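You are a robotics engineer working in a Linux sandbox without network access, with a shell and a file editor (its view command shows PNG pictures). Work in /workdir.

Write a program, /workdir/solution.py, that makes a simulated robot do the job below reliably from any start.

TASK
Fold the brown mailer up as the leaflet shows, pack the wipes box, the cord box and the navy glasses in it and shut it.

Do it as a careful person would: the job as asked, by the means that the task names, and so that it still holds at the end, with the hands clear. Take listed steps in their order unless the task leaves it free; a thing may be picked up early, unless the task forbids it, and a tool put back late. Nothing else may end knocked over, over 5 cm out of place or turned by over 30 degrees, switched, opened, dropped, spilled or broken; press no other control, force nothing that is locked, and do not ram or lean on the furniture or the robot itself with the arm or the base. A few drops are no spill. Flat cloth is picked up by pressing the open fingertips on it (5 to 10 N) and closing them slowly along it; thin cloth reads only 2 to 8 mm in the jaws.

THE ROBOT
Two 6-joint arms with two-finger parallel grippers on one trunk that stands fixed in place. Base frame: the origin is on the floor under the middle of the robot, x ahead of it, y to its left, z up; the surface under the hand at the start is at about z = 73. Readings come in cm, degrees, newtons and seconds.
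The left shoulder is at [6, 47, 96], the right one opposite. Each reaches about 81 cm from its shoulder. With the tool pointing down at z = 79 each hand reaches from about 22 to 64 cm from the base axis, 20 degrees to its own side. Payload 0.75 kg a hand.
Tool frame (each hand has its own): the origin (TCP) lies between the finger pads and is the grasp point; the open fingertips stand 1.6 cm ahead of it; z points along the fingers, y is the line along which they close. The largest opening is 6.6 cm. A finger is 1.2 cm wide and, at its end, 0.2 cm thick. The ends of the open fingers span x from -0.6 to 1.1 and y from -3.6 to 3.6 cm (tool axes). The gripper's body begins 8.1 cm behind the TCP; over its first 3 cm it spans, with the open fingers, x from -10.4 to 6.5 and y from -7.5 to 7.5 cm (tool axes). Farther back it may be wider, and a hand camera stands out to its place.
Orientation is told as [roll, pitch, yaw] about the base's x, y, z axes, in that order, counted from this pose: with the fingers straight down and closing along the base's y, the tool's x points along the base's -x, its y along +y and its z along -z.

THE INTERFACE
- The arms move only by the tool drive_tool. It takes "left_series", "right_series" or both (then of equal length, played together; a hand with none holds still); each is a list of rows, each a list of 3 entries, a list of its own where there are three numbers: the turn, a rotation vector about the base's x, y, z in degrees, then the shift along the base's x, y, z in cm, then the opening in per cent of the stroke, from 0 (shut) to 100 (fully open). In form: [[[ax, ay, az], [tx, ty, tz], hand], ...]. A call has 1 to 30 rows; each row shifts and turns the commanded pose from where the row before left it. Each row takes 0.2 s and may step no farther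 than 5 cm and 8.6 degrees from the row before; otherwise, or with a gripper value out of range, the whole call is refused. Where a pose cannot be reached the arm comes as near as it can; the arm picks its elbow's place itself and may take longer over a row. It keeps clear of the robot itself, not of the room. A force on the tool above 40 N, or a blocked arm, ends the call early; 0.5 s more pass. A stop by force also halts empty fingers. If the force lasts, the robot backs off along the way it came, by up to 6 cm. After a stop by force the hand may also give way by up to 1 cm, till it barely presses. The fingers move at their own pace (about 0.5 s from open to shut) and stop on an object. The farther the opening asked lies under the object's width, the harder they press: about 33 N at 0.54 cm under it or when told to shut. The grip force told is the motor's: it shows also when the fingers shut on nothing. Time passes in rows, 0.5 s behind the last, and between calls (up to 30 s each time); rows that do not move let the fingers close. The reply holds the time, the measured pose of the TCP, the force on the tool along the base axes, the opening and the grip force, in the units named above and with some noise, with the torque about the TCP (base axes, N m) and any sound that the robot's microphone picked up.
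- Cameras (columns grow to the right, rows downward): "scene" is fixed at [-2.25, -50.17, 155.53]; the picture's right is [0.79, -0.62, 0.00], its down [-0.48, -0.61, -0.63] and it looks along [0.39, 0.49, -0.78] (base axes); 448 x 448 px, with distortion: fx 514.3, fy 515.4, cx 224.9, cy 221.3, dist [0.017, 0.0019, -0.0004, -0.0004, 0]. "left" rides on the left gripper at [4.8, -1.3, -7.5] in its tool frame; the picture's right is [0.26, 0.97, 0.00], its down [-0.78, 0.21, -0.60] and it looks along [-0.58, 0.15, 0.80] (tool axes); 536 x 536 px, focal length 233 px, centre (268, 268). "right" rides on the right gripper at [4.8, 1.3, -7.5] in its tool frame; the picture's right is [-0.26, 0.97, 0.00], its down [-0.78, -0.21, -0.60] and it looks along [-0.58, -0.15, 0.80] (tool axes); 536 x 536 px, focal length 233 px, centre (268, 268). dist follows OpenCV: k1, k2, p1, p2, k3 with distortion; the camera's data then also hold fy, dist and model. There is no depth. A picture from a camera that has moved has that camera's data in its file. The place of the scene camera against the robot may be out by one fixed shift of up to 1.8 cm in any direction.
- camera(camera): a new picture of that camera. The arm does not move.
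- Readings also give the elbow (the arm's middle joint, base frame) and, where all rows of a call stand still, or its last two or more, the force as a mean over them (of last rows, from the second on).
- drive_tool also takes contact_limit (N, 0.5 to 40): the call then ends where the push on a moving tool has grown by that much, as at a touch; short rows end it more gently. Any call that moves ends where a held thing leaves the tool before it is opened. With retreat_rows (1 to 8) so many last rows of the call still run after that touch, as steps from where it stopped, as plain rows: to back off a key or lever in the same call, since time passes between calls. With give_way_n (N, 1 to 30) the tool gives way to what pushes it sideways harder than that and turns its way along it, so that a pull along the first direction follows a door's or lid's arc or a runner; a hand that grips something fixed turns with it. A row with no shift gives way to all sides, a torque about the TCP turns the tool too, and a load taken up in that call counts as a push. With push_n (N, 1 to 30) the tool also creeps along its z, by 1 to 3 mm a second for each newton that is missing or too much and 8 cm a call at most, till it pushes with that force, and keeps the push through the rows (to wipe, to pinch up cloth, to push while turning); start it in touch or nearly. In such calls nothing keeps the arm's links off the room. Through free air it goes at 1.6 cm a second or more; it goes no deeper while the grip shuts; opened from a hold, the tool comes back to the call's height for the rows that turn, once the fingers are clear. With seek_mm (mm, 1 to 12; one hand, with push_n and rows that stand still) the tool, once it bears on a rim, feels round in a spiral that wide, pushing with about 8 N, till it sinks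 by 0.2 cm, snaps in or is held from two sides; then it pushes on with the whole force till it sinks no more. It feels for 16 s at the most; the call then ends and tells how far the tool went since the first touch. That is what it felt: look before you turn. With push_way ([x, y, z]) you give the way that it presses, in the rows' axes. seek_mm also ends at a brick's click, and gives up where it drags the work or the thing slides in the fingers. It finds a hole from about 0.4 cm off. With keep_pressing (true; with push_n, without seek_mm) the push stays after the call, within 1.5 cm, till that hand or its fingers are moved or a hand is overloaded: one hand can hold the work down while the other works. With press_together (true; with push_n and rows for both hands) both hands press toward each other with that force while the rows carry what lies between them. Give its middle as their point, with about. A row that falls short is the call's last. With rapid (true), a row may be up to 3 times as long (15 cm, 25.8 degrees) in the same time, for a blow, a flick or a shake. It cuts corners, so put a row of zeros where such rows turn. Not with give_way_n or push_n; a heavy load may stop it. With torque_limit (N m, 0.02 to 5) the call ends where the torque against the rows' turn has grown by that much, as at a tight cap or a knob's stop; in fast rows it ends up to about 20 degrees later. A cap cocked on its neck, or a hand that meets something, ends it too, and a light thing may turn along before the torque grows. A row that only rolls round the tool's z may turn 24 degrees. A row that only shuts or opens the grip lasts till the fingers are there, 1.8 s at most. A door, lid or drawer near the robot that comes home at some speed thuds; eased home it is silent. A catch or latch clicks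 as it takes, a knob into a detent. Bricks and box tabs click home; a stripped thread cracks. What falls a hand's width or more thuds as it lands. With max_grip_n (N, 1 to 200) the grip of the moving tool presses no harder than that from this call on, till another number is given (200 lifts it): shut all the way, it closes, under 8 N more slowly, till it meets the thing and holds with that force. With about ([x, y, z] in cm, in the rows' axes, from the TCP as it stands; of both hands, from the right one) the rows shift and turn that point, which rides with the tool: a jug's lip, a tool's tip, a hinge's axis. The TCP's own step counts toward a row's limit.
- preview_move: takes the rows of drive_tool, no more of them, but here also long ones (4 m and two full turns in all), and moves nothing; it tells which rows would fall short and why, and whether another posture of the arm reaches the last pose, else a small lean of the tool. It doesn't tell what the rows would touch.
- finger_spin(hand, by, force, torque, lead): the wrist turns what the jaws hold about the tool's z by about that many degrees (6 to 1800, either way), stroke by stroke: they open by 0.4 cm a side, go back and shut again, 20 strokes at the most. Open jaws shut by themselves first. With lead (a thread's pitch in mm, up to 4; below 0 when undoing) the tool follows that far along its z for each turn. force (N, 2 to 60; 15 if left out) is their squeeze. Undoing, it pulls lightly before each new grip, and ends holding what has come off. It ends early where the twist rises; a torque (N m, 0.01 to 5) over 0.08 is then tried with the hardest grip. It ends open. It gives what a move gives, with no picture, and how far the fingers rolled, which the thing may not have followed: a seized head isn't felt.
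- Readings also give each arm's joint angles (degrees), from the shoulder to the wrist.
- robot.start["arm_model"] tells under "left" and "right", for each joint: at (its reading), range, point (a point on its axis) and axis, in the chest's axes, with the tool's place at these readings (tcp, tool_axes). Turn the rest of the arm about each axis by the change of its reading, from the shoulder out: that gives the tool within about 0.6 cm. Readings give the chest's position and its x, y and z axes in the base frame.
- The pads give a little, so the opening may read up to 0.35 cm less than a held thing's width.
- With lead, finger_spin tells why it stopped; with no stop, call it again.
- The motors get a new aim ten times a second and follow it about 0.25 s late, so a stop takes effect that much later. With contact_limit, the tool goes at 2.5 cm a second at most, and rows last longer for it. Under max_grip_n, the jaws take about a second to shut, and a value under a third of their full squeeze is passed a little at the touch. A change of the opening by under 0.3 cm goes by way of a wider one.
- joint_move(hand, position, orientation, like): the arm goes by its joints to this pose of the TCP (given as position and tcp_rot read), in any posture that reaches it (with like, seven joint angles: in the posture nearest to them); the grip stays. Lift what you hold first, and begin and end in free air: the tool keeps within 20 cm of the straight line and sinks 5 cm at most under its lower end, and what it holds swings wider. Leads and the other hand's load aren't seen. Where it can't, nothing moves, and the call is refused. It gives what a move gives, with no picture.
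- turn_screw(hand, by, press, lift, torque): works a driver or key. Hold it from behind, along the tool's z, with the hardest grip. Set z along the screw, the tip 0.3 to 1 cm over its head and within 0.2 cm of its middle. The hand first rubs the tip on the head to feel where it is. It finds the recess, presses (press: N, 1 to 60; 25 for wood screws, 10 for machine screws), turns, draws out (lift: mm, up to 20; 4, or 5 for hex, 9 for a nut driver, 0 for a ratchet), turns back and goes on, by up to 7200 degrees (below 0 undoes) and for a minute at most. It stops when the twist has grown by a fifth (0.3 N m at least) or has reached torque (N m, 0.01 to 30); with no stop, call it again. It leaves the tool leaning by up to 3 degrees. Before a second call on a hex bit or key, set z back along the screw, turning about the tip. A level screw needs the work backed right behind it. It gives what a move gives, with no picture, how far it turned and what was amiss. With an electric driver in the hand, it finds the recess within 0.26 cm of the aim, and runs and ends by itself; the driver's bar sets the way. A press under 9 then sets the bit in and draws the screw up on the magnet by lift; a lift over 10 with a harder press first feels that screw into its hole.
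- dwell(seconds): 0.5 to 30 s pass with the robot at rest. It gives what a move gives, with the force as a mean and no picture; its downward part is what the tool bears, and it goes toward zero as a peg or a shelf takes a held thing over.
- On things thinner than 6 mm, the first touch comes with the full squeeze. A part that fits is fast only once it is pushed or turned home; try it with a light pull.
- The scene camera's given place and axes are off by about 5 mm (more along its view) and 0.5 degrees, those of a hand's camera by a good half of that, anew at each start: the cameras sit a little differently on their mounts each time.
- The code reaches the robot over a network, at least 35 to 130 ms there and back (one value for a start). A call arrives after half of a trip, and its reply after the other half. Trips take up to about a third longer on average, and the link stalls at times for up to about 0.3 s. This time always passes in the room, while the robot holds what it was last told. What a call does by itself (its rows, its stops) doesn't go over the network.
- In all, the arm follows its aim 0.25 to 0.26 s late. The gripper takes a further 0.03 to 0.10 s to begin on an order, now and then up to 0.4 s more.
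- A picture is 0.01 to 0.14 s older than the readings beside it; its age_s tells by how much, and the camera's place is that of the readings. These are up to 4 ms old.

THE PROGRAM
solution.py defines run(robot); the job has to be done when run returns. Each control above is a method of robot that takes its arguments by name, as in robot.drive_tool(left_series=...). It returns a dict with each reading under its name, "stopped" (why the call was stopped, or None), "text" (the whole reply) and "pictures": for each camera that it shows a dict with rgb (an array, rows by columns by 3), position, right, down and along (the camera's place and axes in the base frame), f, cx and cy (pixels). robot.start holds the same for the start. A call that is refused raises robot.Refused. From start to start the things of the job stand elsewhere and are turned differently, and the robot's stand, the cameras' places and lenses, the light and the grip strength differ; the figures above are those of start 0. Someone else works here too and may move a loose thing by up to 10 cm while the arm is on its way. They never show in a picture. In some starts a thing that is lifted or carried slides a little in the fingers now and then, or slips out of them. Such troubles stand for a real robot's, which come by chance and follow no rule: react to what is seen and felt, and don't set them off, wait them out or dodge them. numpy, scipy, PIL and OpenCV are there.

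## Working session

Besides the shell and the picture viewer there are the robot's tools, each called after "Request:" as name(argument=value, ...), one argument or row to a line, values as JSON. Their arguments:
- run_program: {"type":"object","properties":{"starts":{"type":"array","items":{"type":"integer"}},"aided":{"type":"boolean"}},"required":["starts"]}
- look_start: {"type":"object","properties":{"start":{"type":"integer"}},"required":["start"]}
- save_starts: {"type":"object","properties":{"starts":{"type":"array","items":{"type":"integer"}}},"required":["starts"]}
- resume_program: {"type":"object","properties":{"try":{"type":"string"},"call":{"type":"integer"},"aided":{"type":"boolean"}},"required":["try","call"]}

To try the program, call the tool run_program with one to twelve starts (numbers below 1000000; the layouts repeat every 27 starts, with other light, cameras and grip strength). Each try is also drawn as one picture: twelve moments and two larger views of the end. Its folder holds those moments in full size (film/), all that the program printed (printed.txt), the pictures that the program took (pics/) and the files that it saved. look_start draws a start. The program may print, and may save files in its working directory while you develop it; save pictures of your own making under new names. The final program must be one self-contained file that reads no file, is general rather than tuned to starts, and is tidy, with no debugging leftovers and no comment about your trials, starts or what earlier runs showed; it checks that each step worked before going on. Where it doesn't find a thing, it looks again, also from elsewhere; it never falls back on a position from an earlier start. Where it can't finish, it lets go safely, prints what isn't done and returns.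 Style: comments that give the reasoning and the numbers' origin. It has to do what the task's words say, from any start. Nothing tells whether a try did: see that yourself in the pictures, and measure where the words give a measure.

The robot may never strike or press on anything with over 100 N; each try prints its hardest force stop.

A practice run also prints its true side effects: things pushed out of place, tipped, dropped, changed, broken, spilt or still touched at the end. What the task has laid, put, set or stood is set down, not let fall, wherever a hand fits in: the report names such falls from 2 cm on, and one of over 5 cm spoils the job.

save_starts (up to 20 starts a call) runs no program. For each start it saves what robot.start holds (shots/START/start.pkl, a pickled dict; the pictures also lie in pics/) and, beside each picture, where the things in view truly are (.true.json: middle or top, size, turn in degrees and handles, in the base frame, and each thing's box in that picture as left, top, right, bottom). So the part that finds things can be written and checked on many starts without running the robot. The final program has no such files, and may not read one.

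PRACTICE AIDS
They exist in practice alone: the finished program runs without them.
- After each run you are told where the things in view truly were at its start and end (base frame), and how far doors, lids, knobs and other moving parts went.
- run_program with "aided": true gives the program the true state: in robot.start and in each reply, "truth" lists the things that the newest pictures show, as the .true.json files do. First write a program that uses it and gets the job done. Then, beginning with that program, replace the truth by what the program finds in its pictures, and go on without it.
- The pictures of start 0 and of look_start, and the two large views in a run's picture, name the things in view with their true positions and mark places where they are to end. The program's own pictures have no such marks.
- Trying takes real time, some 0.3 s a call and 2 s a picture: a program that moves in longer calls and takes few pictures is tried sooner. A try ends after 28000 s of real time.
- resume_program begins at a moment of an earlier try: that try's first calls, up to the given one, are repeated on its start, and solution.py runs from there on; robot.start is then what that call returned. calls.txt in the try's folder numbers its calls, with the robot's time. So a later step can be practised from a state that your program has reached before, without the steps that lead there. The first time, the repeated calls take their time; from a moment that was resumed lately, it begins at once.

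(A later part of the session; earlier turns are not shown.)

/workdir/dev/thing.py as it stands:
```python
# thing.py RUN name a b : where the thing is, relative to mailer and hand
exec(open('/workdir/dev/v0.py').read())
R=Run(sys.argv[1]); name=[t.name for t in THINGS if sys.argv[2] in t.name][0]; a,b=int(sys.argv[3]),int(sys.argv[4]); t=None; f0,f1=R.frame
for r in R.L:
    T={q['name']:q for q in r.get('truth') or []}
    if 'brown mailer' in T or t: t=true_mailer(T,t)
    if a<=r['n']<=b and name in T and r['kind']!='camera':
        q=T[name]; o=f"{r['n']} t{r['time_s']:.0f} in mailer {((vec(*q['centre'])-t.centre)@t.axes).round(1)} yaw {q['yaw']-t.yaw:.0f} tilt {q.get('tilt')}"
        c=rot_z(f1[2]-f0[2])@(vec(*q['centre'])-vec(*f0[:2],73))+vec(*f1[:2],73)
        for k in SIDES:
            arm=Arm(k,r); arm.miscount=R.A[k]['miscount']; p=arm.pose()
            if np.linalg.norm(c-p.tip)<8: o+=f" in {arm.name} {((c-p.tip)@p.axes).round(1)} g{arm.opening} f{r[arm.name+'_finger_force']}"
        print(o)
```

```bash
cd /workdir && cat src/d_4shut.py src/b_model.py
```

```text
# ---------------------------------------------------------------- shutting

class Job(Packer):
    def __init__(self, robot):
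        super().__init__(robot)
        self.undone = ["folding the mailer", *(f"packing the {thing.name}" for thing in THINGS), "shutting the lid"]

    def on_tuck(self, side, **angles):
        return self.mailer.folded(angles).on(side, "tuck", (25.0, 4.6), tool_axes(vec(-sin(12), -cos(12), 0), X))

    def on_wing(self, side, angle):
        return self.mailer.folded({("wing", LEFT): angle}).on(
            side, ("wing", LEFT), (15.7, 11.6), tool_axes(vec(-sin(55), -cos(55), 0), Y))

    def clip(self, side, angle, behind, out=0.0, radius=3.4, **angles):
        """One fingertip on a wing that stands at an angle, the other behind the lid."""
        _, v, z = Mailer(0, 0, 0, {("wing", LEFT): angle}).point(("wing", LEFT), 0, WING_CREASE + radius, 0)
        return self.mailer.folded(angles).on(side, "lid", (16.6, v + out + 0.1, (z - behind) / 2),
                                             tool_axes(vec(-sin(30), -cos(30), 0), X), z + behind)

    def pinch(self, side, pose):
        self.travel({side: pose._replace(gap=3.5)}, 7, 0.25)
        self.go({side: pose}, rest=2, max_grip_n=200)
        rep('pinch', side)
        if self.arms[side].opening < CARD / 3:
            raise Trouble("the fingers missed the card")

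    def let_go(self, side):
        pose = self.arms[side].goal._replace(gap=3.0, push=np.zeros(3))
        self.go({side: pose}, rest=2)
        self.go({side: backed(pose, 7)}, free=True)
        rep('let go')

    def crease_tuck(self, side, attempt):
        """Twist the tuck flap over. The other hand holds the lid by a wing, or the box would swing up."""
        start = self.mailer.angles["tuck"]
        self.pinch(-side, self.on_wing(-side, self.mailer.angles["wing", -side]))
        self.pinch(side, self.on_tuck(side))
        self.go({side: [self.on_tuck(side, tuck=angle) for angle in np.linspace(start, 118 + 4 * attempt, 8)]})
        rep('tuck', side)
        self.go({side: [self.on_tuck(side, tuck=angle) for angle in (100, 85, 70, 56)]})
        self.let_go(side)
        self.let_go(-side)
        self.look({"tuck": 55})

    def fold_wing(self, side, lower, attempt):
        """Twist a wing half way, then clip it flat on the lid so that it stays square.

        With `lower`, the clip then also swings the lid down and back, which leaves it leaning forward.
        """
        start = self.mailer.angles["wing", side]
        self.pinch(-side, self.on_tuck(-side))
        if start < 35:
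            self.pinch(side, self.on_wing(side, start))
            self.go({side: [self.on_wing(side, angle) for angle in (*np.linspace(start, 96, 6), 80, 62, 48)]})
            self.let_go(side)
            start = 48
        self.mailer = self.mailer.folded({("wing", side): start})
        radius = np.interp(start, (55, 80), (3.4, 5.8))
        self.travel({side: self.clip(side, start - 5, np.interp(start, (55, 80), (1.5, 0.6)), 4, radius)}, 0, 0.3)
        self.place({side: self.clip(side, start - 5, 1.5, 1)}, within=0.2)
        self.go({side: [self.clip(side, angle, 1.5) for angle in (50, 70, 90, 105)]}, pace=0.5)
        rep('105', side)
        self.go({side: [self.clip(side, angle, 0.0) for angle in (125, 145, 160, 168)]}, pace=0.3)
        self.go({side: self.clip(side, 170, 0.0)._replace(gap=0.0)}, rest=8 + 6 * attempt, max_grip_n=12)
        rep('clip', side)
        lid = self.mailer.angles["lid"]
        if lower:
            self.let_go(-side)
            way = [self.clip(side, 170, 0.0, lid=angle)._replace(gap=0.0, push=-2 * Z)
                   for angle in (*np.linspace(lid, 58, 6), 46, 35, 24)]
            self.go({side: way[:6]})
            rep('58', side)
            self.go({side: way[6:]})
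            lid = 24
        self.go({side: [self.clip(side, *stage, lid=lid) for stage in (
            (160, 0.1, 0, 3.4), (140, 0.3, 0, 4.4), (110, 0.5, 0, 5.8), (90, 0.6, 1, 5.8), (90, 0.6, 7, 5.8))]},
            pace=0.7, free=True)
        if not lower:
            self.let_go(-side)
        self.look({("wing", side): 95, "lid": lid})

    def on_lid(self, side, lid, force):
        point = self.mailer.folded({"lid": lid}).point("lid", TUCK_CREASE - 4.2, 1.0, 0)
        return self.mailer.pose(side, point, rot_y(np.interp(lid, (68, 85), (0, 12))) @ aim(-90, 62), 6.0, -force * Z, (0, 3.0, 0))

    def enter_tuck(self, side):
        """Pinch over the ridge of lid and tuck flap, and steer the flap in behind the front wall."""
        def ridge(tuck, lid, gap=6.0, pitch=0.0, force=0.0, clear=0.0):
            near = self.mailer.folded({"tuck": tuck, "lid": lid}).point("tuck", TUCK_CREASE + 3.4, 1.0, -clear)
            push = force * vec(-cos(lid + tuck), 0, -sin(lid + tuck) - 0.3)
            return self.mailer.pose(side, near, rot_y(-pitch) @ aim(-90, 62 + 0.35 * pitch), gap, push, (0, -gap / 2, 0))

        # The other hand holds the box down by the top of a side wall, ahead of where the wing comes down.
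        axes = aim(-90, 38)
        hold = self.mailer.pose(-side, (-1.7, 9.55, 6.6), axes, 4.6, spot=lowest_spot(axes, 0))
        self.travel({-side: shifted(hold, 0.8 * Z)}, 4, 0.12)
        self.go({-side: [hold, hold._replace(push=-18 * Z)]}, pace=0.5)
        self.holds[-side] = (-1.7, 9.55)
        rep('held', -side)
        self.glance()
        tuck, lid = self.mailer.angles["tuck"], self.mailer.angles["lid"]
        self.travel({side: ridge(tuck, lid, clear=1.0)}, 2, 0.2)
        self.go({side: [ridge(tuck, lid), ridge(tuck + 15, 42, force=1.5), ridge(95, 46, force=3), ridge(112, 48, force=4)]},
                pace=0.4, rest=1, max_grip_n=200)
        rep('112', side)
        self.go({side: [ridge(118, 54, 4.6, 14, 4), ridge(118, 60, 4.3, 20, 3), ridge(116, 66, 4.3, 24, 3)]},
                pace=0.3, turn_pace=3, rest=1)
        rep('entered', side)
        self.go({side: [self.on_lid(side, 68, 3), self.on_lid(side, 76, 4)]}, pace=0.5, rest=1)
        rep('76', side)
        self.go({-side: backed(hold, 5)}, pace=1, free=True)
        self.holds.clear()

    def shut_lid(self, side, attempt):
        """Press the lid shut, once the tuck flap is behind the front wall."""
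        lid = self.mailer.angles["lid"]
        if lid < 66:
            self.enter_tuck(side)
        else:
            self.travel({side: shifted(self.on_lid(side, lid, 0), Z)}, 3, 0.3)
        self.work({side: [self.on_lid(side, 85, 5), self.on_lid(side, 91, 8 + 2 * attempt)]}, pace=0.5, rest=2)
        rep('shut', side)
        self.go({side: shifted(self.on_lid(side, 91, 0), 6 * Z)}, pace=1, free=True)
        self.look({"back": 90, "lid": 90, "tuck": 90})

    def is_shut(self):
        angles = self.mailer.angles
        return angles["back"] + angles["lid"] > 174 and angles["tuck"] > 80

    def shut(self):
        """Steps 6 and 7 of the leaflet: wings and tuck flap folded, lid shut."""
        self.until(lambda angles: angles["tuck"] > 42, self.crease_tuck, RIGHT)
        self.until(lambda angles: angles["wing", LEFT] > 85, self.fold_wing, LEFT, False)
        self.until(lambda angles: angles["wing", RIGHT] > 85 and angles["lid"] > 10, self.fold_wing, RIGHT, True)
        # The lowered lid is in the way of dragging, and one hand reaches it well within 4 cm of the spot.
        if np.linalg.norm(self.mailer.centre[:2] - self.spot) < 4 and abs(self.mailer.yaw) < 12:
            self.spot = None
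        self.until(lambda _: self.is_shut(), self.shut_lid, RIGHT)

    def do(self):
        self.fold_tray(*self.make_room(self.survey()))
        self.undone.pop(0)
        self.holds.clear()
        self.look()
        for thing in THINGS:
            self.until(lambda _: thing not in self.places, self.pack, thing)
            self.undone.pop(0)
        self.shut()
        self.undone.pop(0)

    def stand_clear(self):
        """Let go, and lift both hands well away from the work."""
        self.withdraw()
        for side, arm in self.arms.items():
            raised = at_height(arm.goal, max(arm.goal.tip[2] - TABLE, 16))
            self.rig.move({side: [shifted(raised, 4 * side * Y), shifted(raised, 10 * side * Y)]}, free=True)


def run(robot):
    job = Job(robot)
    try:
        job.do()
    except (Trouble, robot.Refused) as trouble:
        print(f"Stopped because {trouble}. Not done: {', '.join(job.undone)}.")
        job.stand_clear()
    else:
        print("The mailer is folded, packed and shut.")


# ---------------------------------------------------------------- the mailer
# Its own axes: u toward the lid, v to the left, z up, from the middle of the base on the table.
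# The outlines were measured on pictures of the flat blank.

TABLE = 73.0
CARD = 0.3
HALF_DEPTH, HALF_WIDTH = 5.15, 9.83     # the base's creases
WALL = 6.3                              # from a wall's foot crease to its top
EAR_CREASE, WING_CREASE, TUCK_CREASE = 9.48, 8.7, 21.41
SIDE_END = 22.9                         # the free edge of an inner wall

# A panel hangs on its parent by a crease that lies `at` from the middle in the direction `out`.
Panel = namedtuple("Panel", "parent out at outline")


def cut_blank():
    def box(u0, u1, v):
        return np.array([(u0, -v), (u1, -v), (u1, v), (u0, v)], float)

    panels = {
        # The base's angle is how far the lid's weight tips the whole blank backward.
        "base": Panel(None, -X, -HALF_DEPTH, box(-HALF_DEPTH, HALF_DEPTH, HALF_WIDTH)),
        "front": Panel("base", -X, HALF_DEPTH, box(-11.47, -HALF_DEPTH, EAR_CREASE)),
        "back": Panel("base", X, HALF_DEPTH, box(HALF_DEPTH, 11.45, EAR_CREASE)),
        "lid": Panel("back", X, 11.45, box(11.45, TUCK_CREASE, WING_CREASE)),
        "tuck": Panel("lid", X, TUCK_CREASE, np.array([
            (TUCK_CREASE, -8.25), (25.3, -8.25), (26.55, -7.7), (27.08, -6.3),
            (27.08, 6.3), (26.55, 7.7), (25.3, 8.25), (TUCK_CREASE, 8.25)])),
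    }
    ear = np.array([(5.45, EAR_CREASE), (11.25, EAR_CREASE), (11.12, 11.7), (9.68, 14.25), (5.45, 14.25)])
    for side in SIDES:
        for name, parent, at, outline in (
                ("back ear", "back", EAR_CREASE, ear),
                ("front ear", "front", EAR_CREASE, ear[::-1] * (-1, 1)),
                ("outer", "base", HALF_WIDTH, [(-5.28, HALF_WIDTH), (5.28, HALF_WIDTH), (5.28, 16.12), (-5.28, 16.12)]),
                ("top", ("outer", side), 16.12, [(-4.85, 16.12), (4.85, 16.12), (4.85, 16.82), (-4.85, 16.82)]),
                ("inner", ("top", side), 16.82, [(-4.85, 16.82), (4.85, 16.82), (4.58, SIDE_END), (-4.58, SIDE_END)]),
                ("wing", "lid", WING_CREASE, [(11.7, WING_CREASE), (20.8, WING_CREASE), (18.83, 14.07),
                                              (15.95, 14.07), (13.9, 12.67), (12.35, 10.85)])):
            panels[name, side] = Panel(parent, Y * side, at, (np.array(outline) * (1, side))[::side])
    return panels


PANELS = cut_blank()
SLABS = {name: np.array([(*corner, z) for corner in panel.outline for z in (0, CARD)]) for name, panel in PANELS.items()}


@cache
def borders(name):
    """The outward normal of each edge of a panel, and the edge's distance from the origin."""
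    outline = PANELS[name].outline
    edges = np.roll(outline, -1, 0) - outline
    normals = edges[:, ::-1] * (1, -1) / np.linalg.norm(edges, axis=1)[:, None]
    return normals, (outline * normals).sum(1, keepdims=True)


def beyond(name, points):
    """How far points of the flat blank lie outside a panel; below zero within it."""
    normals, distances = borders(name)
    return (normals @ points[:, :2].T - distances).max(0)


def strip(side):
    """The three panels that are rolled into a side wall."""
    return ("outer", side), ("top", side), ("inner", side)


class Mailer:
    """Where the mailer lies, and how far each crease is folded."""

    def __init__(self, x, y, yaw, angles=None):
        self.centre, self.yaw, self.axes = vec(x, y, TABLE), yaw, rot_z(yaw)
        self.angles = {**dict.fromkeys(PANELS, 0.0), **(angles or {})}

    def folded(self, angles):
        return Mailer(*self.centre[:2], self.yaw, {**self.angles, **angles})

    def toward(self, x, y, share):
        """The mailer a share of the way to lying square at a place."""
        return Mailer(*(self.centre[:2] * (1 - share) + vec(x, y) * share), self.yaw * (1 - share), self.angles)

    @cached_property
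    def frames(self):
        """For each panel, the turn and shift that take it from the flat blank to its place."""
        frames = {}
        for name, panel in PANELS.items():
            angle = self.angles[name]
            fold = rot_y(-angle * panel.out[0]) if panel.out[0] else rot_x(angle * panel.out[1])
            pivot = panel.out * panel.at + Z * CARD / 2
            axes, origin = frames.get(panel.parent, (self.axes, self.centre))
            frames[name] = axes @ fold, origin + axes @ (pivot - fold @ pivot)
        return frames

    def point(self, panel, u, v, z=CARD / 2):
        """Where a point of the flat blank now is, in the mailer's own axes."""
        axes, origin = self.frames[panel]
        return (axes @ vec(u, v, z) + origin - self.centre) @ self.axes

    def corners(self):
        """For each panel, the corners of both its faces."""
        return [SLABS[name] @ axes.T + origin for name, (axes, origin) in self.frames.items()]

    def distance(self, points):
        """How near the nearest of the points comes to the card."""
        nearest = np.inf
        for name, (axes, origin) in self.frames.items():
            flat = (points - origin) @ axes
            nearest = min(nearest, np.hypot(np.maximum(beyond(name, flat), 0), flat[:, 2] - CARD / 2).min())
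        return nearest - CARD / 2

    def pose(self, side, point, axes, gap=0.0, push=(0, 0, 0), spot=(0, 0, 0)):
        """A hand's pose from the mailer's axes, given for the left hand and mirrored for the right.

        `spot` is the part of the hand that is to be at the point, from between the fingertips.
        """
        mirror = np.diag([1.0, side, 1.0])
        frame = self.axes @ mirror
        return Pose(self.centre + frame @ (vec(*point) - axes @ vec(*spot)), frame @ axes @ mirror,
                    gap, frame @ vec(*push))

    def on(self, side, panel, point, axes, gap=0.0, push=(0, 0, 0)):
        """The same for a hand that rides on a panel: point and axes are those on the flat blank."""
        fold = self.axes.T @ self.frames[panel][0]
        return self.pose(side, self.point(panel, *point), fold @ axes, gap, push)


def aim(heading, dip, roll=0.0):
    """Tool axes with the fingers toward a heading, dipped below the level, closing on the level.

    The camera is then under the hand and its motor block on top; `roll` turns about the fingers.
    """
    return rot_z(heading) @ rot_y(dip) @ FLANGE @ rot_z(roll)


# ---------------------------------------------------------------- the things to pack

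Thing = namedtuple("Thing", "name size")
WIPES = Thing("wipes box", (7.5, 5.0, 1.6))
CORD = Thing("cord box", (7.0, 4.5, 1.6))
GLASSES = Thing("navy glasses", (13.7, 4.7, 2.7))
THINGS = (WIPES, CORD, GLASSES)
Place = namedtuple("Place", "foot yaw")
```

```bash
cd /workdir && python3 dev/calls.py 76_36 466 476; python3 dev/thing.py 76_36 glasses 468 476; cat dev/calls.py; ls runs/076_start36 runs/076_start36/film
```

```text
467 t944 l[1.7 17.5 21.3] F[1 -1 -1] r[11.1 -22.4 3.8] F[-3 -1 -1] M(38.6,0.8,1.0) f=90 b=88 l=-19 beL=89 feL=90 oL=90 tL=94 iL=85 beR=89 feR=90 oR=90 tR=95 iR=85 tilt0
468 t946 l[1.7 17.5 21.3] F[0 -1 0] r[11.1 -22.5 1. ] F[0 0 0] M(38.6,0.8,1.0) tilt0
469 t947 l[1.7 17.5 21.3] F[1 0 0] r[11.4 -22.6 0.9] F[-2 -1 1] M(38.6,0.8,1.0) tilt0
470 t949 l[1.6 17.5 21.3] F[0 0 0] r[11.3 -22.6 7.6] F[0 0 -2] M(38.6,0.8,1.0) tilt0
471 t952 l[6.4 5. 21.3] F[2 0 0] r[11.1 -15.4 9.3] F[0 -4 0] M(32.1,16.0,-21.8) wR=-4 tilt23
474 t973 l[11.7 -1.7 21.3] F[-1 0 -3] r[10. -15. 8.8] F[1 0 2] M(30.4,25.6,-28.0) l=-24 wR=-0 tilt29
475 t974 l[11.8 -1.9 21.4] F[0 0 0] r[8.9 -15.6 6.8] F[1 2 0] M(30.3,25.7,-28.0) tilt26
476 t974 l[11.8 -1.9 21.4] F[0 0 -1] r[8.9 -15.8 7.1] F[1 -2 0] M(30.3,25.7,-27.8) tilt25
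468 t946 in mailer [ 13.2 -20.    1.3] yaw 49 tilt 5 in right [-3.3  0.1 -0.3] g6.6 f0.1
469 t947 in mailer [ 13.5 -20.1   1.3] yaw 51 tilt 5 in right [-3.2  0.  -0.4] g4.54 f8.6
470 t949 in mailer [ 13.4 -20.1   8. ] yaw 51 tilt 5 in right [-3.2  0.  -0.5] g4.54 f8.8
471 t952 in mailer [  9.8 -12.5   9.7] yaw 114 tilt 7 in right [-3.1  0.1 -0.5] g4.54 f8.5
474 t973 in mailer [  9.7 -12.    8.8] yaw 96 tilt 7 in right [-3.   0.1  0.1] g4.53 f8.5
475 t974 in mailer [  8.5 -12.4   7.6] yaw 98 tilt 7 in right [-3.2 -0.1 -0.8] g4.53 f7.9
476 t974 in mailer [  8.4 -12.6   7.8] yaw 98 tilt 7 in right [-3.2  0.  -0.8] g4.53 f7.8
# calls.py RUN a b : per call truth + hand state
exec(open('/workdir/dev/v0.py').read())
R=Run(sys.argv[1]); a,b=int(sys.argv[2]),int(sys.argv[3]); t=None; old=None
for r in R.L:
    T={q['name']:q for q in r.get('truth') or []}
    if 'brown mailer' in T or t: t=true_mailer(T,t)
    if a<=r['n']<=b and r['kind']!='camera':
        o=f"{r['n']} t{r['time_s']:.0f}"
        f0,f1=R.frame; c=rot_z(f1[2]-f0[2])@(t.centre-vec(*f0[:2],73))+vec(*f1[:2],73); m=Mailer(*c[:2],t.yaw+f1[2]-f0[2],t.angles)
        for k in SIDES:
            arm=Arm(k,r); arm.miscount=R.A[k]['miscount']; p=arm.pose()
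            o+=f" {arm.name[0]}{((p.tip-m.centre)@m.axes).round(1)} F{(arm.force@m.axes).round().astype(int)}"
        print(' '.join((o+' '+show(m,old)+f" tilt{T.get('brown mailer',{}).get('tilt')}").split()).replace('[ ','[')); old=m
runs/076_start36:
calls.txt
film
film.png
log.pkl
looks.pkl
pics
printed.txt
rep.txt
solution.py
states.pkl

runs/076_start36/film:
00_0s.png
01_38s.png
02_77s.png
03_125s.png
04_185s.png
05_266s.png
06_429s.png
07_594s.png
08_786s.png
09_923s.png
10_1084s.png
11_1228s.png
```

```bash
cd /workdir && cat src/d_2fold.py
```

```text
# ---------------------------------------------------------------- folding the tray
# A crease keeps 0.55 of what it was bent beyond 9 degrees, so a panel that is to stand by itself
# has to be folded nearly flat. One hand holds the blank down while the other works.

# The lid's end is within a low hand's reach with the base at NEAR; from FAR on the hands get
# between the front wall and the robot's deck.
NEAR, FAR = 31.3, 38.5
# A side wall rolls over only if front and back wall stand at 85 to 91 degrees: if they lean out, their
# ears are too high; if they lean in, there is no room between them.
UPRIGHT = 88.5
YIELD = 8       # rows of 0.2 s for which a crease is kept bent


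def below(angle, stages):
    """The stages of a fold that lie beyond the angle which the panel already has."""
    return [stage for stage in stages if stage[0] > angle]


class Folder(Hands):
    def prise(self, side, crease, edge, inward, axes, angle, force):
        """Lift an edge that lies flat on the table, by the friction of a fingertip pushed against it.

        The hand turns half as far as the panel, or the edge would roll off the fingertip.
        """
        def at(point, push=(0, 0, 0), lift=0.0):
            fold, half = (Mailer(0, 0, 0, {crease: lift * share}) for share in (1, 0.5))
            return self.mailer.pose(side, fold.point(crease, *point), half.frames[crease][0] @ axes, STROKE,
                                    fold.frames[crease][0] @ push, (CORNER, STROKE / 2, 0))

        start = vec(*edge, 0) - inward * 0.5
        self.travel({side: at(start + Z)}, 4, 0.12)
        self.go({side: [at(start), at(start, -3 * Z)]}, pace=0.4)
        rep('touch', side)
        edge = vec(*edge, (self.arms[side].pose().tip - at(start).tip)[2])
        # The fingertip sticks on the table at first. Eased slowly, it slides to the edge before it rises.
        easing = [at(edge, force * inward + up * Z) for up in np.linspace(-8, 2.5, 12)]
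        rising = [at(edge, force * inward + 2.5 * Z, lift) for lift in (*np.arange(0.5, 4, 0.5), *np.linspace(5, angle, 6))]
        self.work({side: easing + rising}, pace=0.4)
        rep('up', side)
        self.go({side: [at(edge, lift=angle), at(edge - 2 * inward, lift=angle)]}, pace=1.0, free=True)

    def lift_lid(self, side, attempt):
        """Crease the lid a little by its wing's far edge, so that the tuck flap stays off the table."""
        self.hold_down(-side, (10, -1))
        self.prise(side, "lid", (20.4, 9.9), rot_z(22) @ -X, rot_z(22) @ rot_y(5) @ aim(-90, 68), 44, 11 + attempt)
        self.look({"lid": 12})

    def peg(self, side, back, depth=2.0):
        """The shut fingers behind the side edge of the tuck flap, with the back wall at an angle."""
        bent = self.mailer.folded({"back": back})
        axes = aim(np.interp(back, (25, 60), (-72, -85)), np.interp(back, (0, 15, 100, 130), (42, 27, 27, 35)))
        pose = bent.pose(side, bent.point("lid", 23.2, 8.1, -1.2), axes, spot=(0, 0, -2.0))
        return shifted(pose, Z * max(0.0, TABLE + 1.05 - pose.tip[2]) + unit(pose.axes[:, 2] * (1, 1, 0)) * (depth - 2.0))

    def raise_back(self, side, attempt):
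        """Lift the lid from beneath, till the back wall keeps a slant."""
        self.hold_down(-side, (-1.5, 3))
        angle = self.mailer.angles["back"]
        self.travel({side: self.peg(side, angle - 2, depth=-0.5)}, 3, 0.12)
        self.go({side: [self.peg(side, angle + more, depth=2.4) for more in (-2, 6, 15)]}, pace=0.7)
        rep('peg15', side)
        self.go({side: [self.peg(side, a, depth=2.4) for a in (30, 45, 60, 72, 84 + 6 * attempt)]}, pace=1.5)
        rep('peg', side)
        self.go({side: [*(self.peg(side, a) for a in (72, 60, 45, 27)), self.peg(side, 27, depth=-2)]}, pace=2.0, free=True)
        self.look({"back": 26, "lid": 18})

    def tip_blank(self, side, attempt):
        """Crease the front wall by holding it down and pulling all the rest up by the tuck flap.

        The wall is too short and stiff to be prised up by friction.
        """
        def round_tuck(back, lid, gap=5.5, front=0.0):
            heading, roll = (np.interp(back + lid, (40, 90), row) for row in ((-70, -90), (-35, 0)))
            point = self.mailer.folded({"back": back, "lid": lid}).point("lid", 23.5, 5.7, -gap / 7)
            return self.mailer.pose(side, point + 2 * HALF_DEPTH * (rot_y(-front) @ X - X), aim(heading, 24, roll), gap)

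        self.hold_down(-side, (-7.0, 0.5))
        back, lid = self.mailer.angles["back"], self.mailer.angles["lid"]
        self.travel({side: round_tuck(back, lid)}, 6, 0.3)
        # Only with the lid upright can the arm lay its pads flat on the flap.
        self.go({side: [round_tuck(45, 20), round_tuck(66, 24)]}, pace=1.5)
        self.go({side: round_tuck(66, 24, 0.0)}, rest=3, max_grip_n=200)
        rep('pinched', side)
        self.work({side: [round_tuck(66, 24, 0.0, front) for front in (15, 30, 46 + 4 * attempt)]}, pace=1.0)
        rep('tipped', *SIDES)
        self.go({side: round_tuck(66, 24, 0.0, 15)}, pace=1.5)
        last = round_tuck(back + 15, lid, front=14)
        self.go({side: [round_tuck(66, 24, front=15)] * 3 + [last, backed(last, 6)]}, pace=1.5, free=True)
        rep('off')
        # The blank stays tipped while the wall is held, so it is let down slowly.
        self.go({-side: shifted(self.arms[-side].goal, 1.5 * Z)}, pace=0.15)
        self.mailer = self.mailer.folded({"front": 14})
        self.travel({side: self.lookout(side)})
        self.hold_down(-side, (2.8, 1.5))
        self.look({"front": 14, "back": back})

    def flatten(self, side, press, angle):
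        """Press a wall nearly flat, and give the crease time to yield.

        At 148 degrees the ears' roots bear on the base, and it takes some 30 N at the wall's top to bend the ears
        back. The push is raised by what the reading leaves below the 40 N that stop the robot.
        """
        arm, force = self.arms[side], 10.0
        self.work({side: [press(141, force), press(angle, force)]}, pace=0.4, rest=2)
        for _ in range(5):
            rep(f'flat {force:.0f}', side)
            if self.halted or (arm.pose().tip - press(angle).tip)[2] < 0.25:
                break
            force = min(force + 0.6 * (36 - np.linalg.norm(arm.force)), 30)
            self.work({side: press(angle, force)}, rest=2)
        self.work({side: press(angle, force)}, rest=YIELD)
        rep('flat', side)

    def raise_front(self, side, attempt):
        """Hook a fingertip behind the front wall's edge and fold it over."""
        def hook(angle, force=0.0, clear=0.0):
            radius, depth = (WALL, np.interp(angle, (25, 90), (room, 1.2))) if angle < 105 else (5.8 - 0.2 * attempt, 0)
            edge = self.mailer.folded({"front": angle}).point("front", -HALF_DEPTH - radius, 5.5, 0)
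            push = unit((1, 0, np.interp(angle, (20, 90, 135, 160), (0.4, 0, -1.5, -2.5))))
            return self.mailer.pose(side, edge - clear * X, rot_y(-4 - 0.15 * min(angle, 135)) @ aim(-90, 75, 180),
                                    STROKE, force * push, (-CORNER, STROKE / 2 + 0.1, -depth))

        self.hold_down(-side, (2.8, 1.5))
        start = self.mailer.angles["front"]
        room = min(1.2, WALL * sin(start) - 0.3)
        self.travel({side: hook(start, clear=0.8)}, 4, 0.12)
        self.work({side: [hook(*stage) for stage in ((start, 5 + attempt), *below(start, ((35, 7), (50, 6))))]}, pace=0.5)
        self.work({side: [hook(*stage) for stage in below(start, ((65, 5), (80, 4), (95, 4), (115, 4), (135, 5)))]}, pace=0.8)
        rep('135', side)
        self.flatten(side, hook, 163)
        last = hook(70, clear=0.8)
        self.go({side: [hook(135), hook(110), hook(85), last, backed(last, 3)]}, pace=1.0, free=True)
        self.look({"front": 92, ("front ear", LEFT): -42, ("front ear", RIGHT): -42})

    def hold_strip(self, side):
        self.hold_down(side, (0, 17.5), aim(-90, 45), STROKE)

    def crease_back(self, side, attempt):
        """Swing the lid forward as far as the back wall follows it."""
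        self.hold_strip(-side)
        angle = self.mailer.angles["back"] - 5
        self.travel({side: self.peg(side, angle, depth=-2)}, 3, 0.2)
        self.work({side: [self.peg(side, a) for a in np.linspace(angle, 140 + 2 * attempt, 9)]}, pace=1.5)
        rep('140', *SIDES)
        self.go({side: [*(self.peg(side, a) for a in (130, 115, 100, 85, 70)), self.peg(side, 68, depth=-4)]},
                pace=2.5, free=True)
        self.look({"back": 65, "lid": 10})

    def press_back(self, side, attempt):
        """Press the back wall down, and bend the lid back, out of the way of the front wall and of the side walls."""
        def press(angle, force=0.0, clear=0.0):
            v, heading, dip, roll = (np.interp(angle, (75, 100, 120, 141, 155), row) for row in (
                (7.6, 6.8, 5.5, 5.5, 5.5), (-110, -114, -122, -135, -135), (32, 38, 48, 58, 75), (0, 0, -6, -12, -12)))
            point = self.mailer.folded({"back": angle}).point("back", 11.2, v, -0.25) + clear * X
            return self.mailer.pose(side, point, aim(heading, dip, roll),
                                    push=force * unit((-1, 0, np.interp(angle, (90, 135), (0, -2.5)))))

        def behind_lid(lid, depth=2.0, clear=0.0):
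            point = self.mailer.folded({"lid": lid}).point("lid", 23.4, 8.1, 1.5 + clear)
            return self.mailer.pose(-side, point, aim(-94, 27), spot=(0, 0, -depth))

        self.hold_strip(-side)
        start, lid = self.mailer.angles["back"], min(self.mailer.angles["lid"], 13)
        self.travel({side: press(min(start, 75), clear=1.8)}, 7, 0.3)
        self.work({side: [press(75, 1, 0.8), press(100, 2), press(120, 3), press(135, 5), press(141, 10)]}, pace=0.8)
        rep('141', side)
        if lid > -6:
            self.mailer = self.mailer.folded({"back": 141, "lid": lid})
            self.travel({-side: behind_lid(lid, -1, 0.8)}, 5, 0.5)
            self.work({-side: [behind_lid(lid, 2, 0.8), *(behind_lid(angle) for angle in (-15, -35, -52 - 3 * attempt))],
                       side: [press(141, force) for force in (10, 14, 16, 18)]}, pace=1.2)
            rep('-52', *SIDES)
            self.go({-side: [behind_lid(-35), behind_lid(-12, 2, 0.8), behind_lid(-12, -3, 0.8)], side: press(143, 13)}, pace=1.5)
            self.mailer = self.mailer.folded({"back": 146, "lid": -19, ("back ear", LEFT): -20, ("back ear", RIGHT): -20})
            self.hold_strip(-side)
        self.flatten(side, press, 162)
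        self.go({side: [press(135, 3), press(120, 1), press(100), press(78, clear=1.2)]}, pace=1.0, free=True)
        self.look({"back": 91, "lid": -19, ("back ear", LEFT): -40, ("back ear", RIGHT): -40})

    def hold_base(self, side):
        """Hold the base with the hand leaning out over the side wall, clear of the lid."""
        self.hold_down(side, (-0.3, 3.2), rot_x(-22) @ aim(0, 78, 180))

    def fold_ear(self, side, wall, attempt):
        """Sweep an ear round with the shut fingertips, flat against its wall. Low down, the push leaves the wall standing."""
        def sweep(angle, radius, force=0.0):
            heading, dip, roll, height = (np.interp(angle, (-45, -10, 25, 90, 140), row) for row in rows)
            behind, ahead = (self.mailer.folded({(ear, LEFT): angle}).point(
                (ear, LEFT), end * (HALF_DEPTH + height), EAR_CREASE + radius, z) for z in (-0.4, 0.6))
            return self.mailer.pose(side, behind, aim(heading, dip, roll), push=force * (ahead - behind))

        if wall == "back":      # the hand has to pass under the lid's wing
            rows = (-108, -106, -90, -75, -64), (45, 46, 47, 43, 39), (5, -20, -35, -85, -90), (3, 2.6, 1.7, 1.6, 1.6)
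        else:
            rows = (-92, -92, -92, -92, -106), [48] * 5, [-128] * 5, [1.6] * 5
        ear, end = wall + " ear", PANELS[wall].out[0]
        self.hold_base(-side)
        start = self.mailer.angles[ear, side]
        self.travel({side: shifted(sweep(min(start, 30) - 5, 3.8), 2.1 * end * self.mailer.axes[:, 0])}, 6, 0.3)
        self.work({side: [*(sweep(angle, 3.7, 3.5) for angle in np.linspace(min(start, 30) + 15, 90, 6)),
                          sweep(115, 3.4, 3), sweep(140, 3.2, 3), sweep(164, 3.2, 2.5 + attempt)]}, pace=0.6, rest=YIELD)
        rep('160', side)
        self.go({side: [sweep(130, 3.2), sweep(95, 3.2), sweep(60, 3.2)]}, pace=1.0, free=True)
        self.look({(ear, side): 90, wall: self.mailer.angles[wall] - 6})

    def right_wall(self, side, wall, attempt):
        """Take a wall by its ear and set it upright; the friction in its crease keeps it there."""
        def on_ear(angle, gap):
            lean = rot_y(end * (90 - angle))
            return self.mailer.pose(side, end * HALF_DEPTH * X + lean @ vec(-2.9 * end, EAR_CREASE - 0.1, 3.2),
                                    lean @ aim(0, 81 - 7 * end, 180), gap)

        end, arm = PANELS[wall].out[0], self.arms[side]
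        self.hold_base(-side)
        start = self.mailer.angles[wall]
        self.travel({side: on_ear(start, 3.0)}, 6, 0.2)
        self.go({side: arm.pose()._replace(gap=0.0)}, rest=2, max_grip_n=200)
        rep('gripped', side)
        # The turn is counted from where the fingers have closed.
        off = arm.pose().tip - on_ear(start, 0.0).tip
        goal = shifted(on_ear(UPRIGHT, 0.0), off)
        self.place({side: goal}, within=0.08, pace=0.2, turn_pace=2)
        rep('pushed', side)
        self.go({side: arm.goal._replace(gap=2.5)}, rest=2)
        self.go({side: backed(arm.goal, 5)}, free=True)
        self.look({wall: UPRIGHT})

    def lift_side(self, side, attempt):
        """Crease a side's inner wall a little, so that a finger fits under it."""
        self.hold_base(-side)
        self.prise(side, ("inner", LEFT), (-2.3, SIDE_END), -Y, rot_x(-10) @ aim(0, 84), 52, 8 + attempt)
        self.look({("inner", side): 14})

    def raise_side(self, side, attempt):
        """Scoop a side's strip up with one finger, and crease its outer wall and its top."""
        def under(angles, push=(0, 0), radius=0.6, clear=0.0, lean=42):
            bent = self.mailer.folded(dict(zip(strip(LEFT), angles)))
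            return self.mailer.pose(side, bent.point(("inner", LEFT), -0.5, 16.82 + radius, -clear),
                                    rot_x(-lean) @ aim(0, 90), STROKE, (0, *push), (0, STROKE / 2, 0))

        self.hold_base(-side)
        outward = side * self.mailer.axes[:, 1]
        first, last = under((0, 0, 8), radius=5.6, clear=0.6, lean=30), under((40, 38, 14), clear=0.6)
        self.travel({side: shifted(first, 1.5 * outward + Z)}, 4, 0.3)
        self.place({side: shifted(first, 1.5 * outward)})
        self.go({side: [first, under((8, 0, 14), (0, 1), 4.2, 1.1, 38), under((20, 0, 20), (-0.5, 2), 2.8, 1.1),
                        under((42, 3, 20), (-1, 1), 2.8), under((64, 5, 24), (-1, 0), 2.8)]}, pace=1.0)
        rep('64', side)
        # Friction would buckle the strip if the fingertip slid along it. So the finger lets go, and takes it anew.
        self.go({side: [under((42, 3, 18), radius=2.8), under((22, 0, 14), radius=2.5, lean=52), under((20, 0, 14), lean=54),
                        *(under((angle, 4, 14), (-1, 0), lean=50) for angle in (40, 64, 88))]}, pace=1.0)
        rep('88', side)
        # The finger's back irons the narrow top down; its tip would only bend the softer inner crease.
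        self.work({side: [under((93, 35, 22), (-4, -4), lean=54), under((92, 65, 26), (-3, -9), lean=48),
                          under((92, 95, 28), (0, -12 - attempt), lean=30)]}, pace=0.3, turn_pace=4, rest=YIELD)
        rep('65', side)
        self.go({side: [under((85, 55, 16), lean=34), under((62, 42, 14)), last, shifted(last, 6 * outward + Z)]},
                pace=2.0, free=True)
        self.look(dict(zip(strip(side), (40, 40, 15))))

    def astride(self, side, inside, outside, height, force=0.0, lean=0.0, dip=72.0):
        """One fingertip on either side of a side wall, each given by its v."""
        gap = (outside - inside) / cos(lean)
        return self.mailer.pose(side, (0.4 - 0.25 * height, inside, height), rot_x(-lean) @ aim(0, dip, 180),
                                gap, -force * Z, (0, gap / 2, 0))

    def roll_side(self, side, attempt):
        """Roll the inner wall down over the ears with one finger, while the other backs the outer wall.

        The fingers then pinch the wall low down and slide downward, which draws the tab into its slot.
        """
        def behind(angles, clear=0.0):
            _, v, z = self.mailer.folded(dict(zip(strip(LEFT), angles))).point(("inner", LEFT), 0, 18.5, -clear)
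            return self.astride(side, v, v + 3.8, z, lean=14, dip=82)

        def backing(angle, height):
            v = HALF_WIDTH + WALL * cos(angle) + CARD
            return self.astride(side, v - 5.3, v, height, 0, 17, 82)

        def pinching(height, force=0.0, gap=0.7):
            return self.astride(side, EAR_CREASE - gap / 2, EAR_CREASE + gap / 2, height, force)

        self.hold_base(-side)
        foot, top, inner = (self.mailer.angles[name] for name in strip(side))
        if top + inner < 85:
            self.travel({side: behind((foot, top, inner), 3.5)}, 0, 0.15)
            self.go({side: [behind((max(foot, 55), top, inner), 0.6), behind((max(foot, 65), top + 5, inner)),
                            behind((86, top + 15, inner + 5))]}, pace=0.7)
            rep('86', side)
            self.work({side: self.astride(side, 7.3, 11.1, 6.8, 4, 8)}, pace=0.4)
        else:
            # A strip that has sprung back is stood up by its outer wall first, or it would come down on the ears.
            self.travel({side: backing(foot - 8, 9.5)}, 3, 0.15)
            self.go({side: [backing(foot - 8, 6.8), backing(68, 7.0), backing(90, 7.0)]}, pace=0.6)
            rep('86', side)
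            self.work({side: self.astride(side, 6.9, 10.4, 5.7, 3, 12)}, pace=0.4)
            rep('over', side)
        self.work({side: self.astride(side, 7.2, 10.9, 5.3, 4, 4)}, pace=0.4)
        rep('5.5', side)
        self.work({side: [self.astride(side, 7.1, 10.8, 4.3, 2), self.astride(side, 7.1, 10.7, 1.3, 1)]}, pace=0.6)
        rep('1.3', side)
        clicks = self.rig.clicks
        for _ in range(3):
            self.work({side: pinching(2.0)._replace(push=self.mailer.axes @ vec(0, 6 * side, 2))}, pace=0.15, rest=3)
            rep('pinched', side)
            self.work({side: [pinching(2.0, 12), pinching(0.6, 12)]}, pace=0.3, rest=1)
            rep('slid', side)
            self.work({side: [pinching(0.7, 5), pinching(0.7, 2, 2.2)]}, rest=2)
            rep('eased', side)
            if self.rig.clicks > clicks:
                break
            self.work({side: pinching(2.0, 0, 2.2)}, pace=0.5)
        self.work({side: pinching(0.9, 0, 3.4)}, rest=2)
        self.go({side: pinching(8, 0, 3.4)}, free=True)
        self.look({**dict(zip(strip(side), (90, 82, 98))), ("front ear", side): 89, ("back ear", side): 89})

    def seat_side(self, side, attempt):
        """Press on the top of a rolled side wall, so that its tab goes right home."""
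        self.hold_base(-side)
        v = 9.3 - 0.1 * attempt
        self.travel({side: self.astride(side, v, v, 8)}, 2, 0.1)
        self.work({side: [self.astride(side, v, v, 6.8, force) for force in (0, 14 + 3 * attempt)]}, pace=0.4, rest=2)
        rep('top', side)
        self.go({side: [self.astride(side, v, v, z) for z in (6.8, 8.5)]}, free=True)
        # The tab clicks as it goes home, at times already while the wall is rolled.
        if self.rig.clicks > len(self.seated) or attempt >= 2:
            self.seated.add(side)
        self.look(dict.fromkeys((*strip(side), ("front ear", side), ("back ear", side)), 90))

    def make_side(self, side):
        outer, top, inner = strip(side)

        def rolled(_=None):
            angles = self.mailer.angles
            return angles[outer] > 84 and angles[top] + angles[inner] > 160

        for wall in ("front", "back"):
            self.until(lambda _: self.seated or abs(self.mailer.angles[wall] - UPRIGHT) < 2.6, self.right_wall, side, wall)
        self.until(lambda angles: 2 * angles[outer] + angles[top] + angles[inner] > 5, self.lift_side, side)
        self.until(lambda angles: angles[outer] > 25, self.raise_side, side)
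        for _ in range(2):
            self.until(rolled, self.roll_side, side)
            self.until(lambda _: side in self.seated or not rolled(), self.seat_side, side)
            if rolled():
                return
            self.seated.discard(side)
        raise Trouble(f"the {NAME[side]} side wall does not stay rolled")

    def fold_tray(self, y, hand):
        """Steps 2 to 5 of the leaflet: front and back wall up, ears in, side walls up and rolled."""
        self.seated = set()
        if self.mailer.angles["back"] < 14:
            self.spot = NEAR, y
            self.until(lambda angles: angles["lid"] + 1.5 * angles["back"] > 7, self.lift_lid, hand)
            self.until(lambda angles: angles["back"] > 14, self.raise_back, hand)
        self.spot = FAR, y
        hand = LEFT if y >= 0 else RIGHT
        self.until(lambda angles: angles["front"] > 6.5, self.tip_blank, hand)
        self.until(lambda angles: angles["front"] > 74 and angles["front ear", hand] < -15, self.raise_front, hand)
        self.until(lambda angles: angles["back"] > 52, self.crease_back, hand)
        self.until(lambda angles: angles["back"] > 78 and angles["lid"] < -6, self.press_back, hand)
        for side, wall in itertools.product((-hand, hand), ("back", "front")):
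            self.until(lambda angles: angles[wall + " ear", side] > 62, self.fold_ear, side, wall)
        for side in (hand, -hand):
            self.make_side(side)
```

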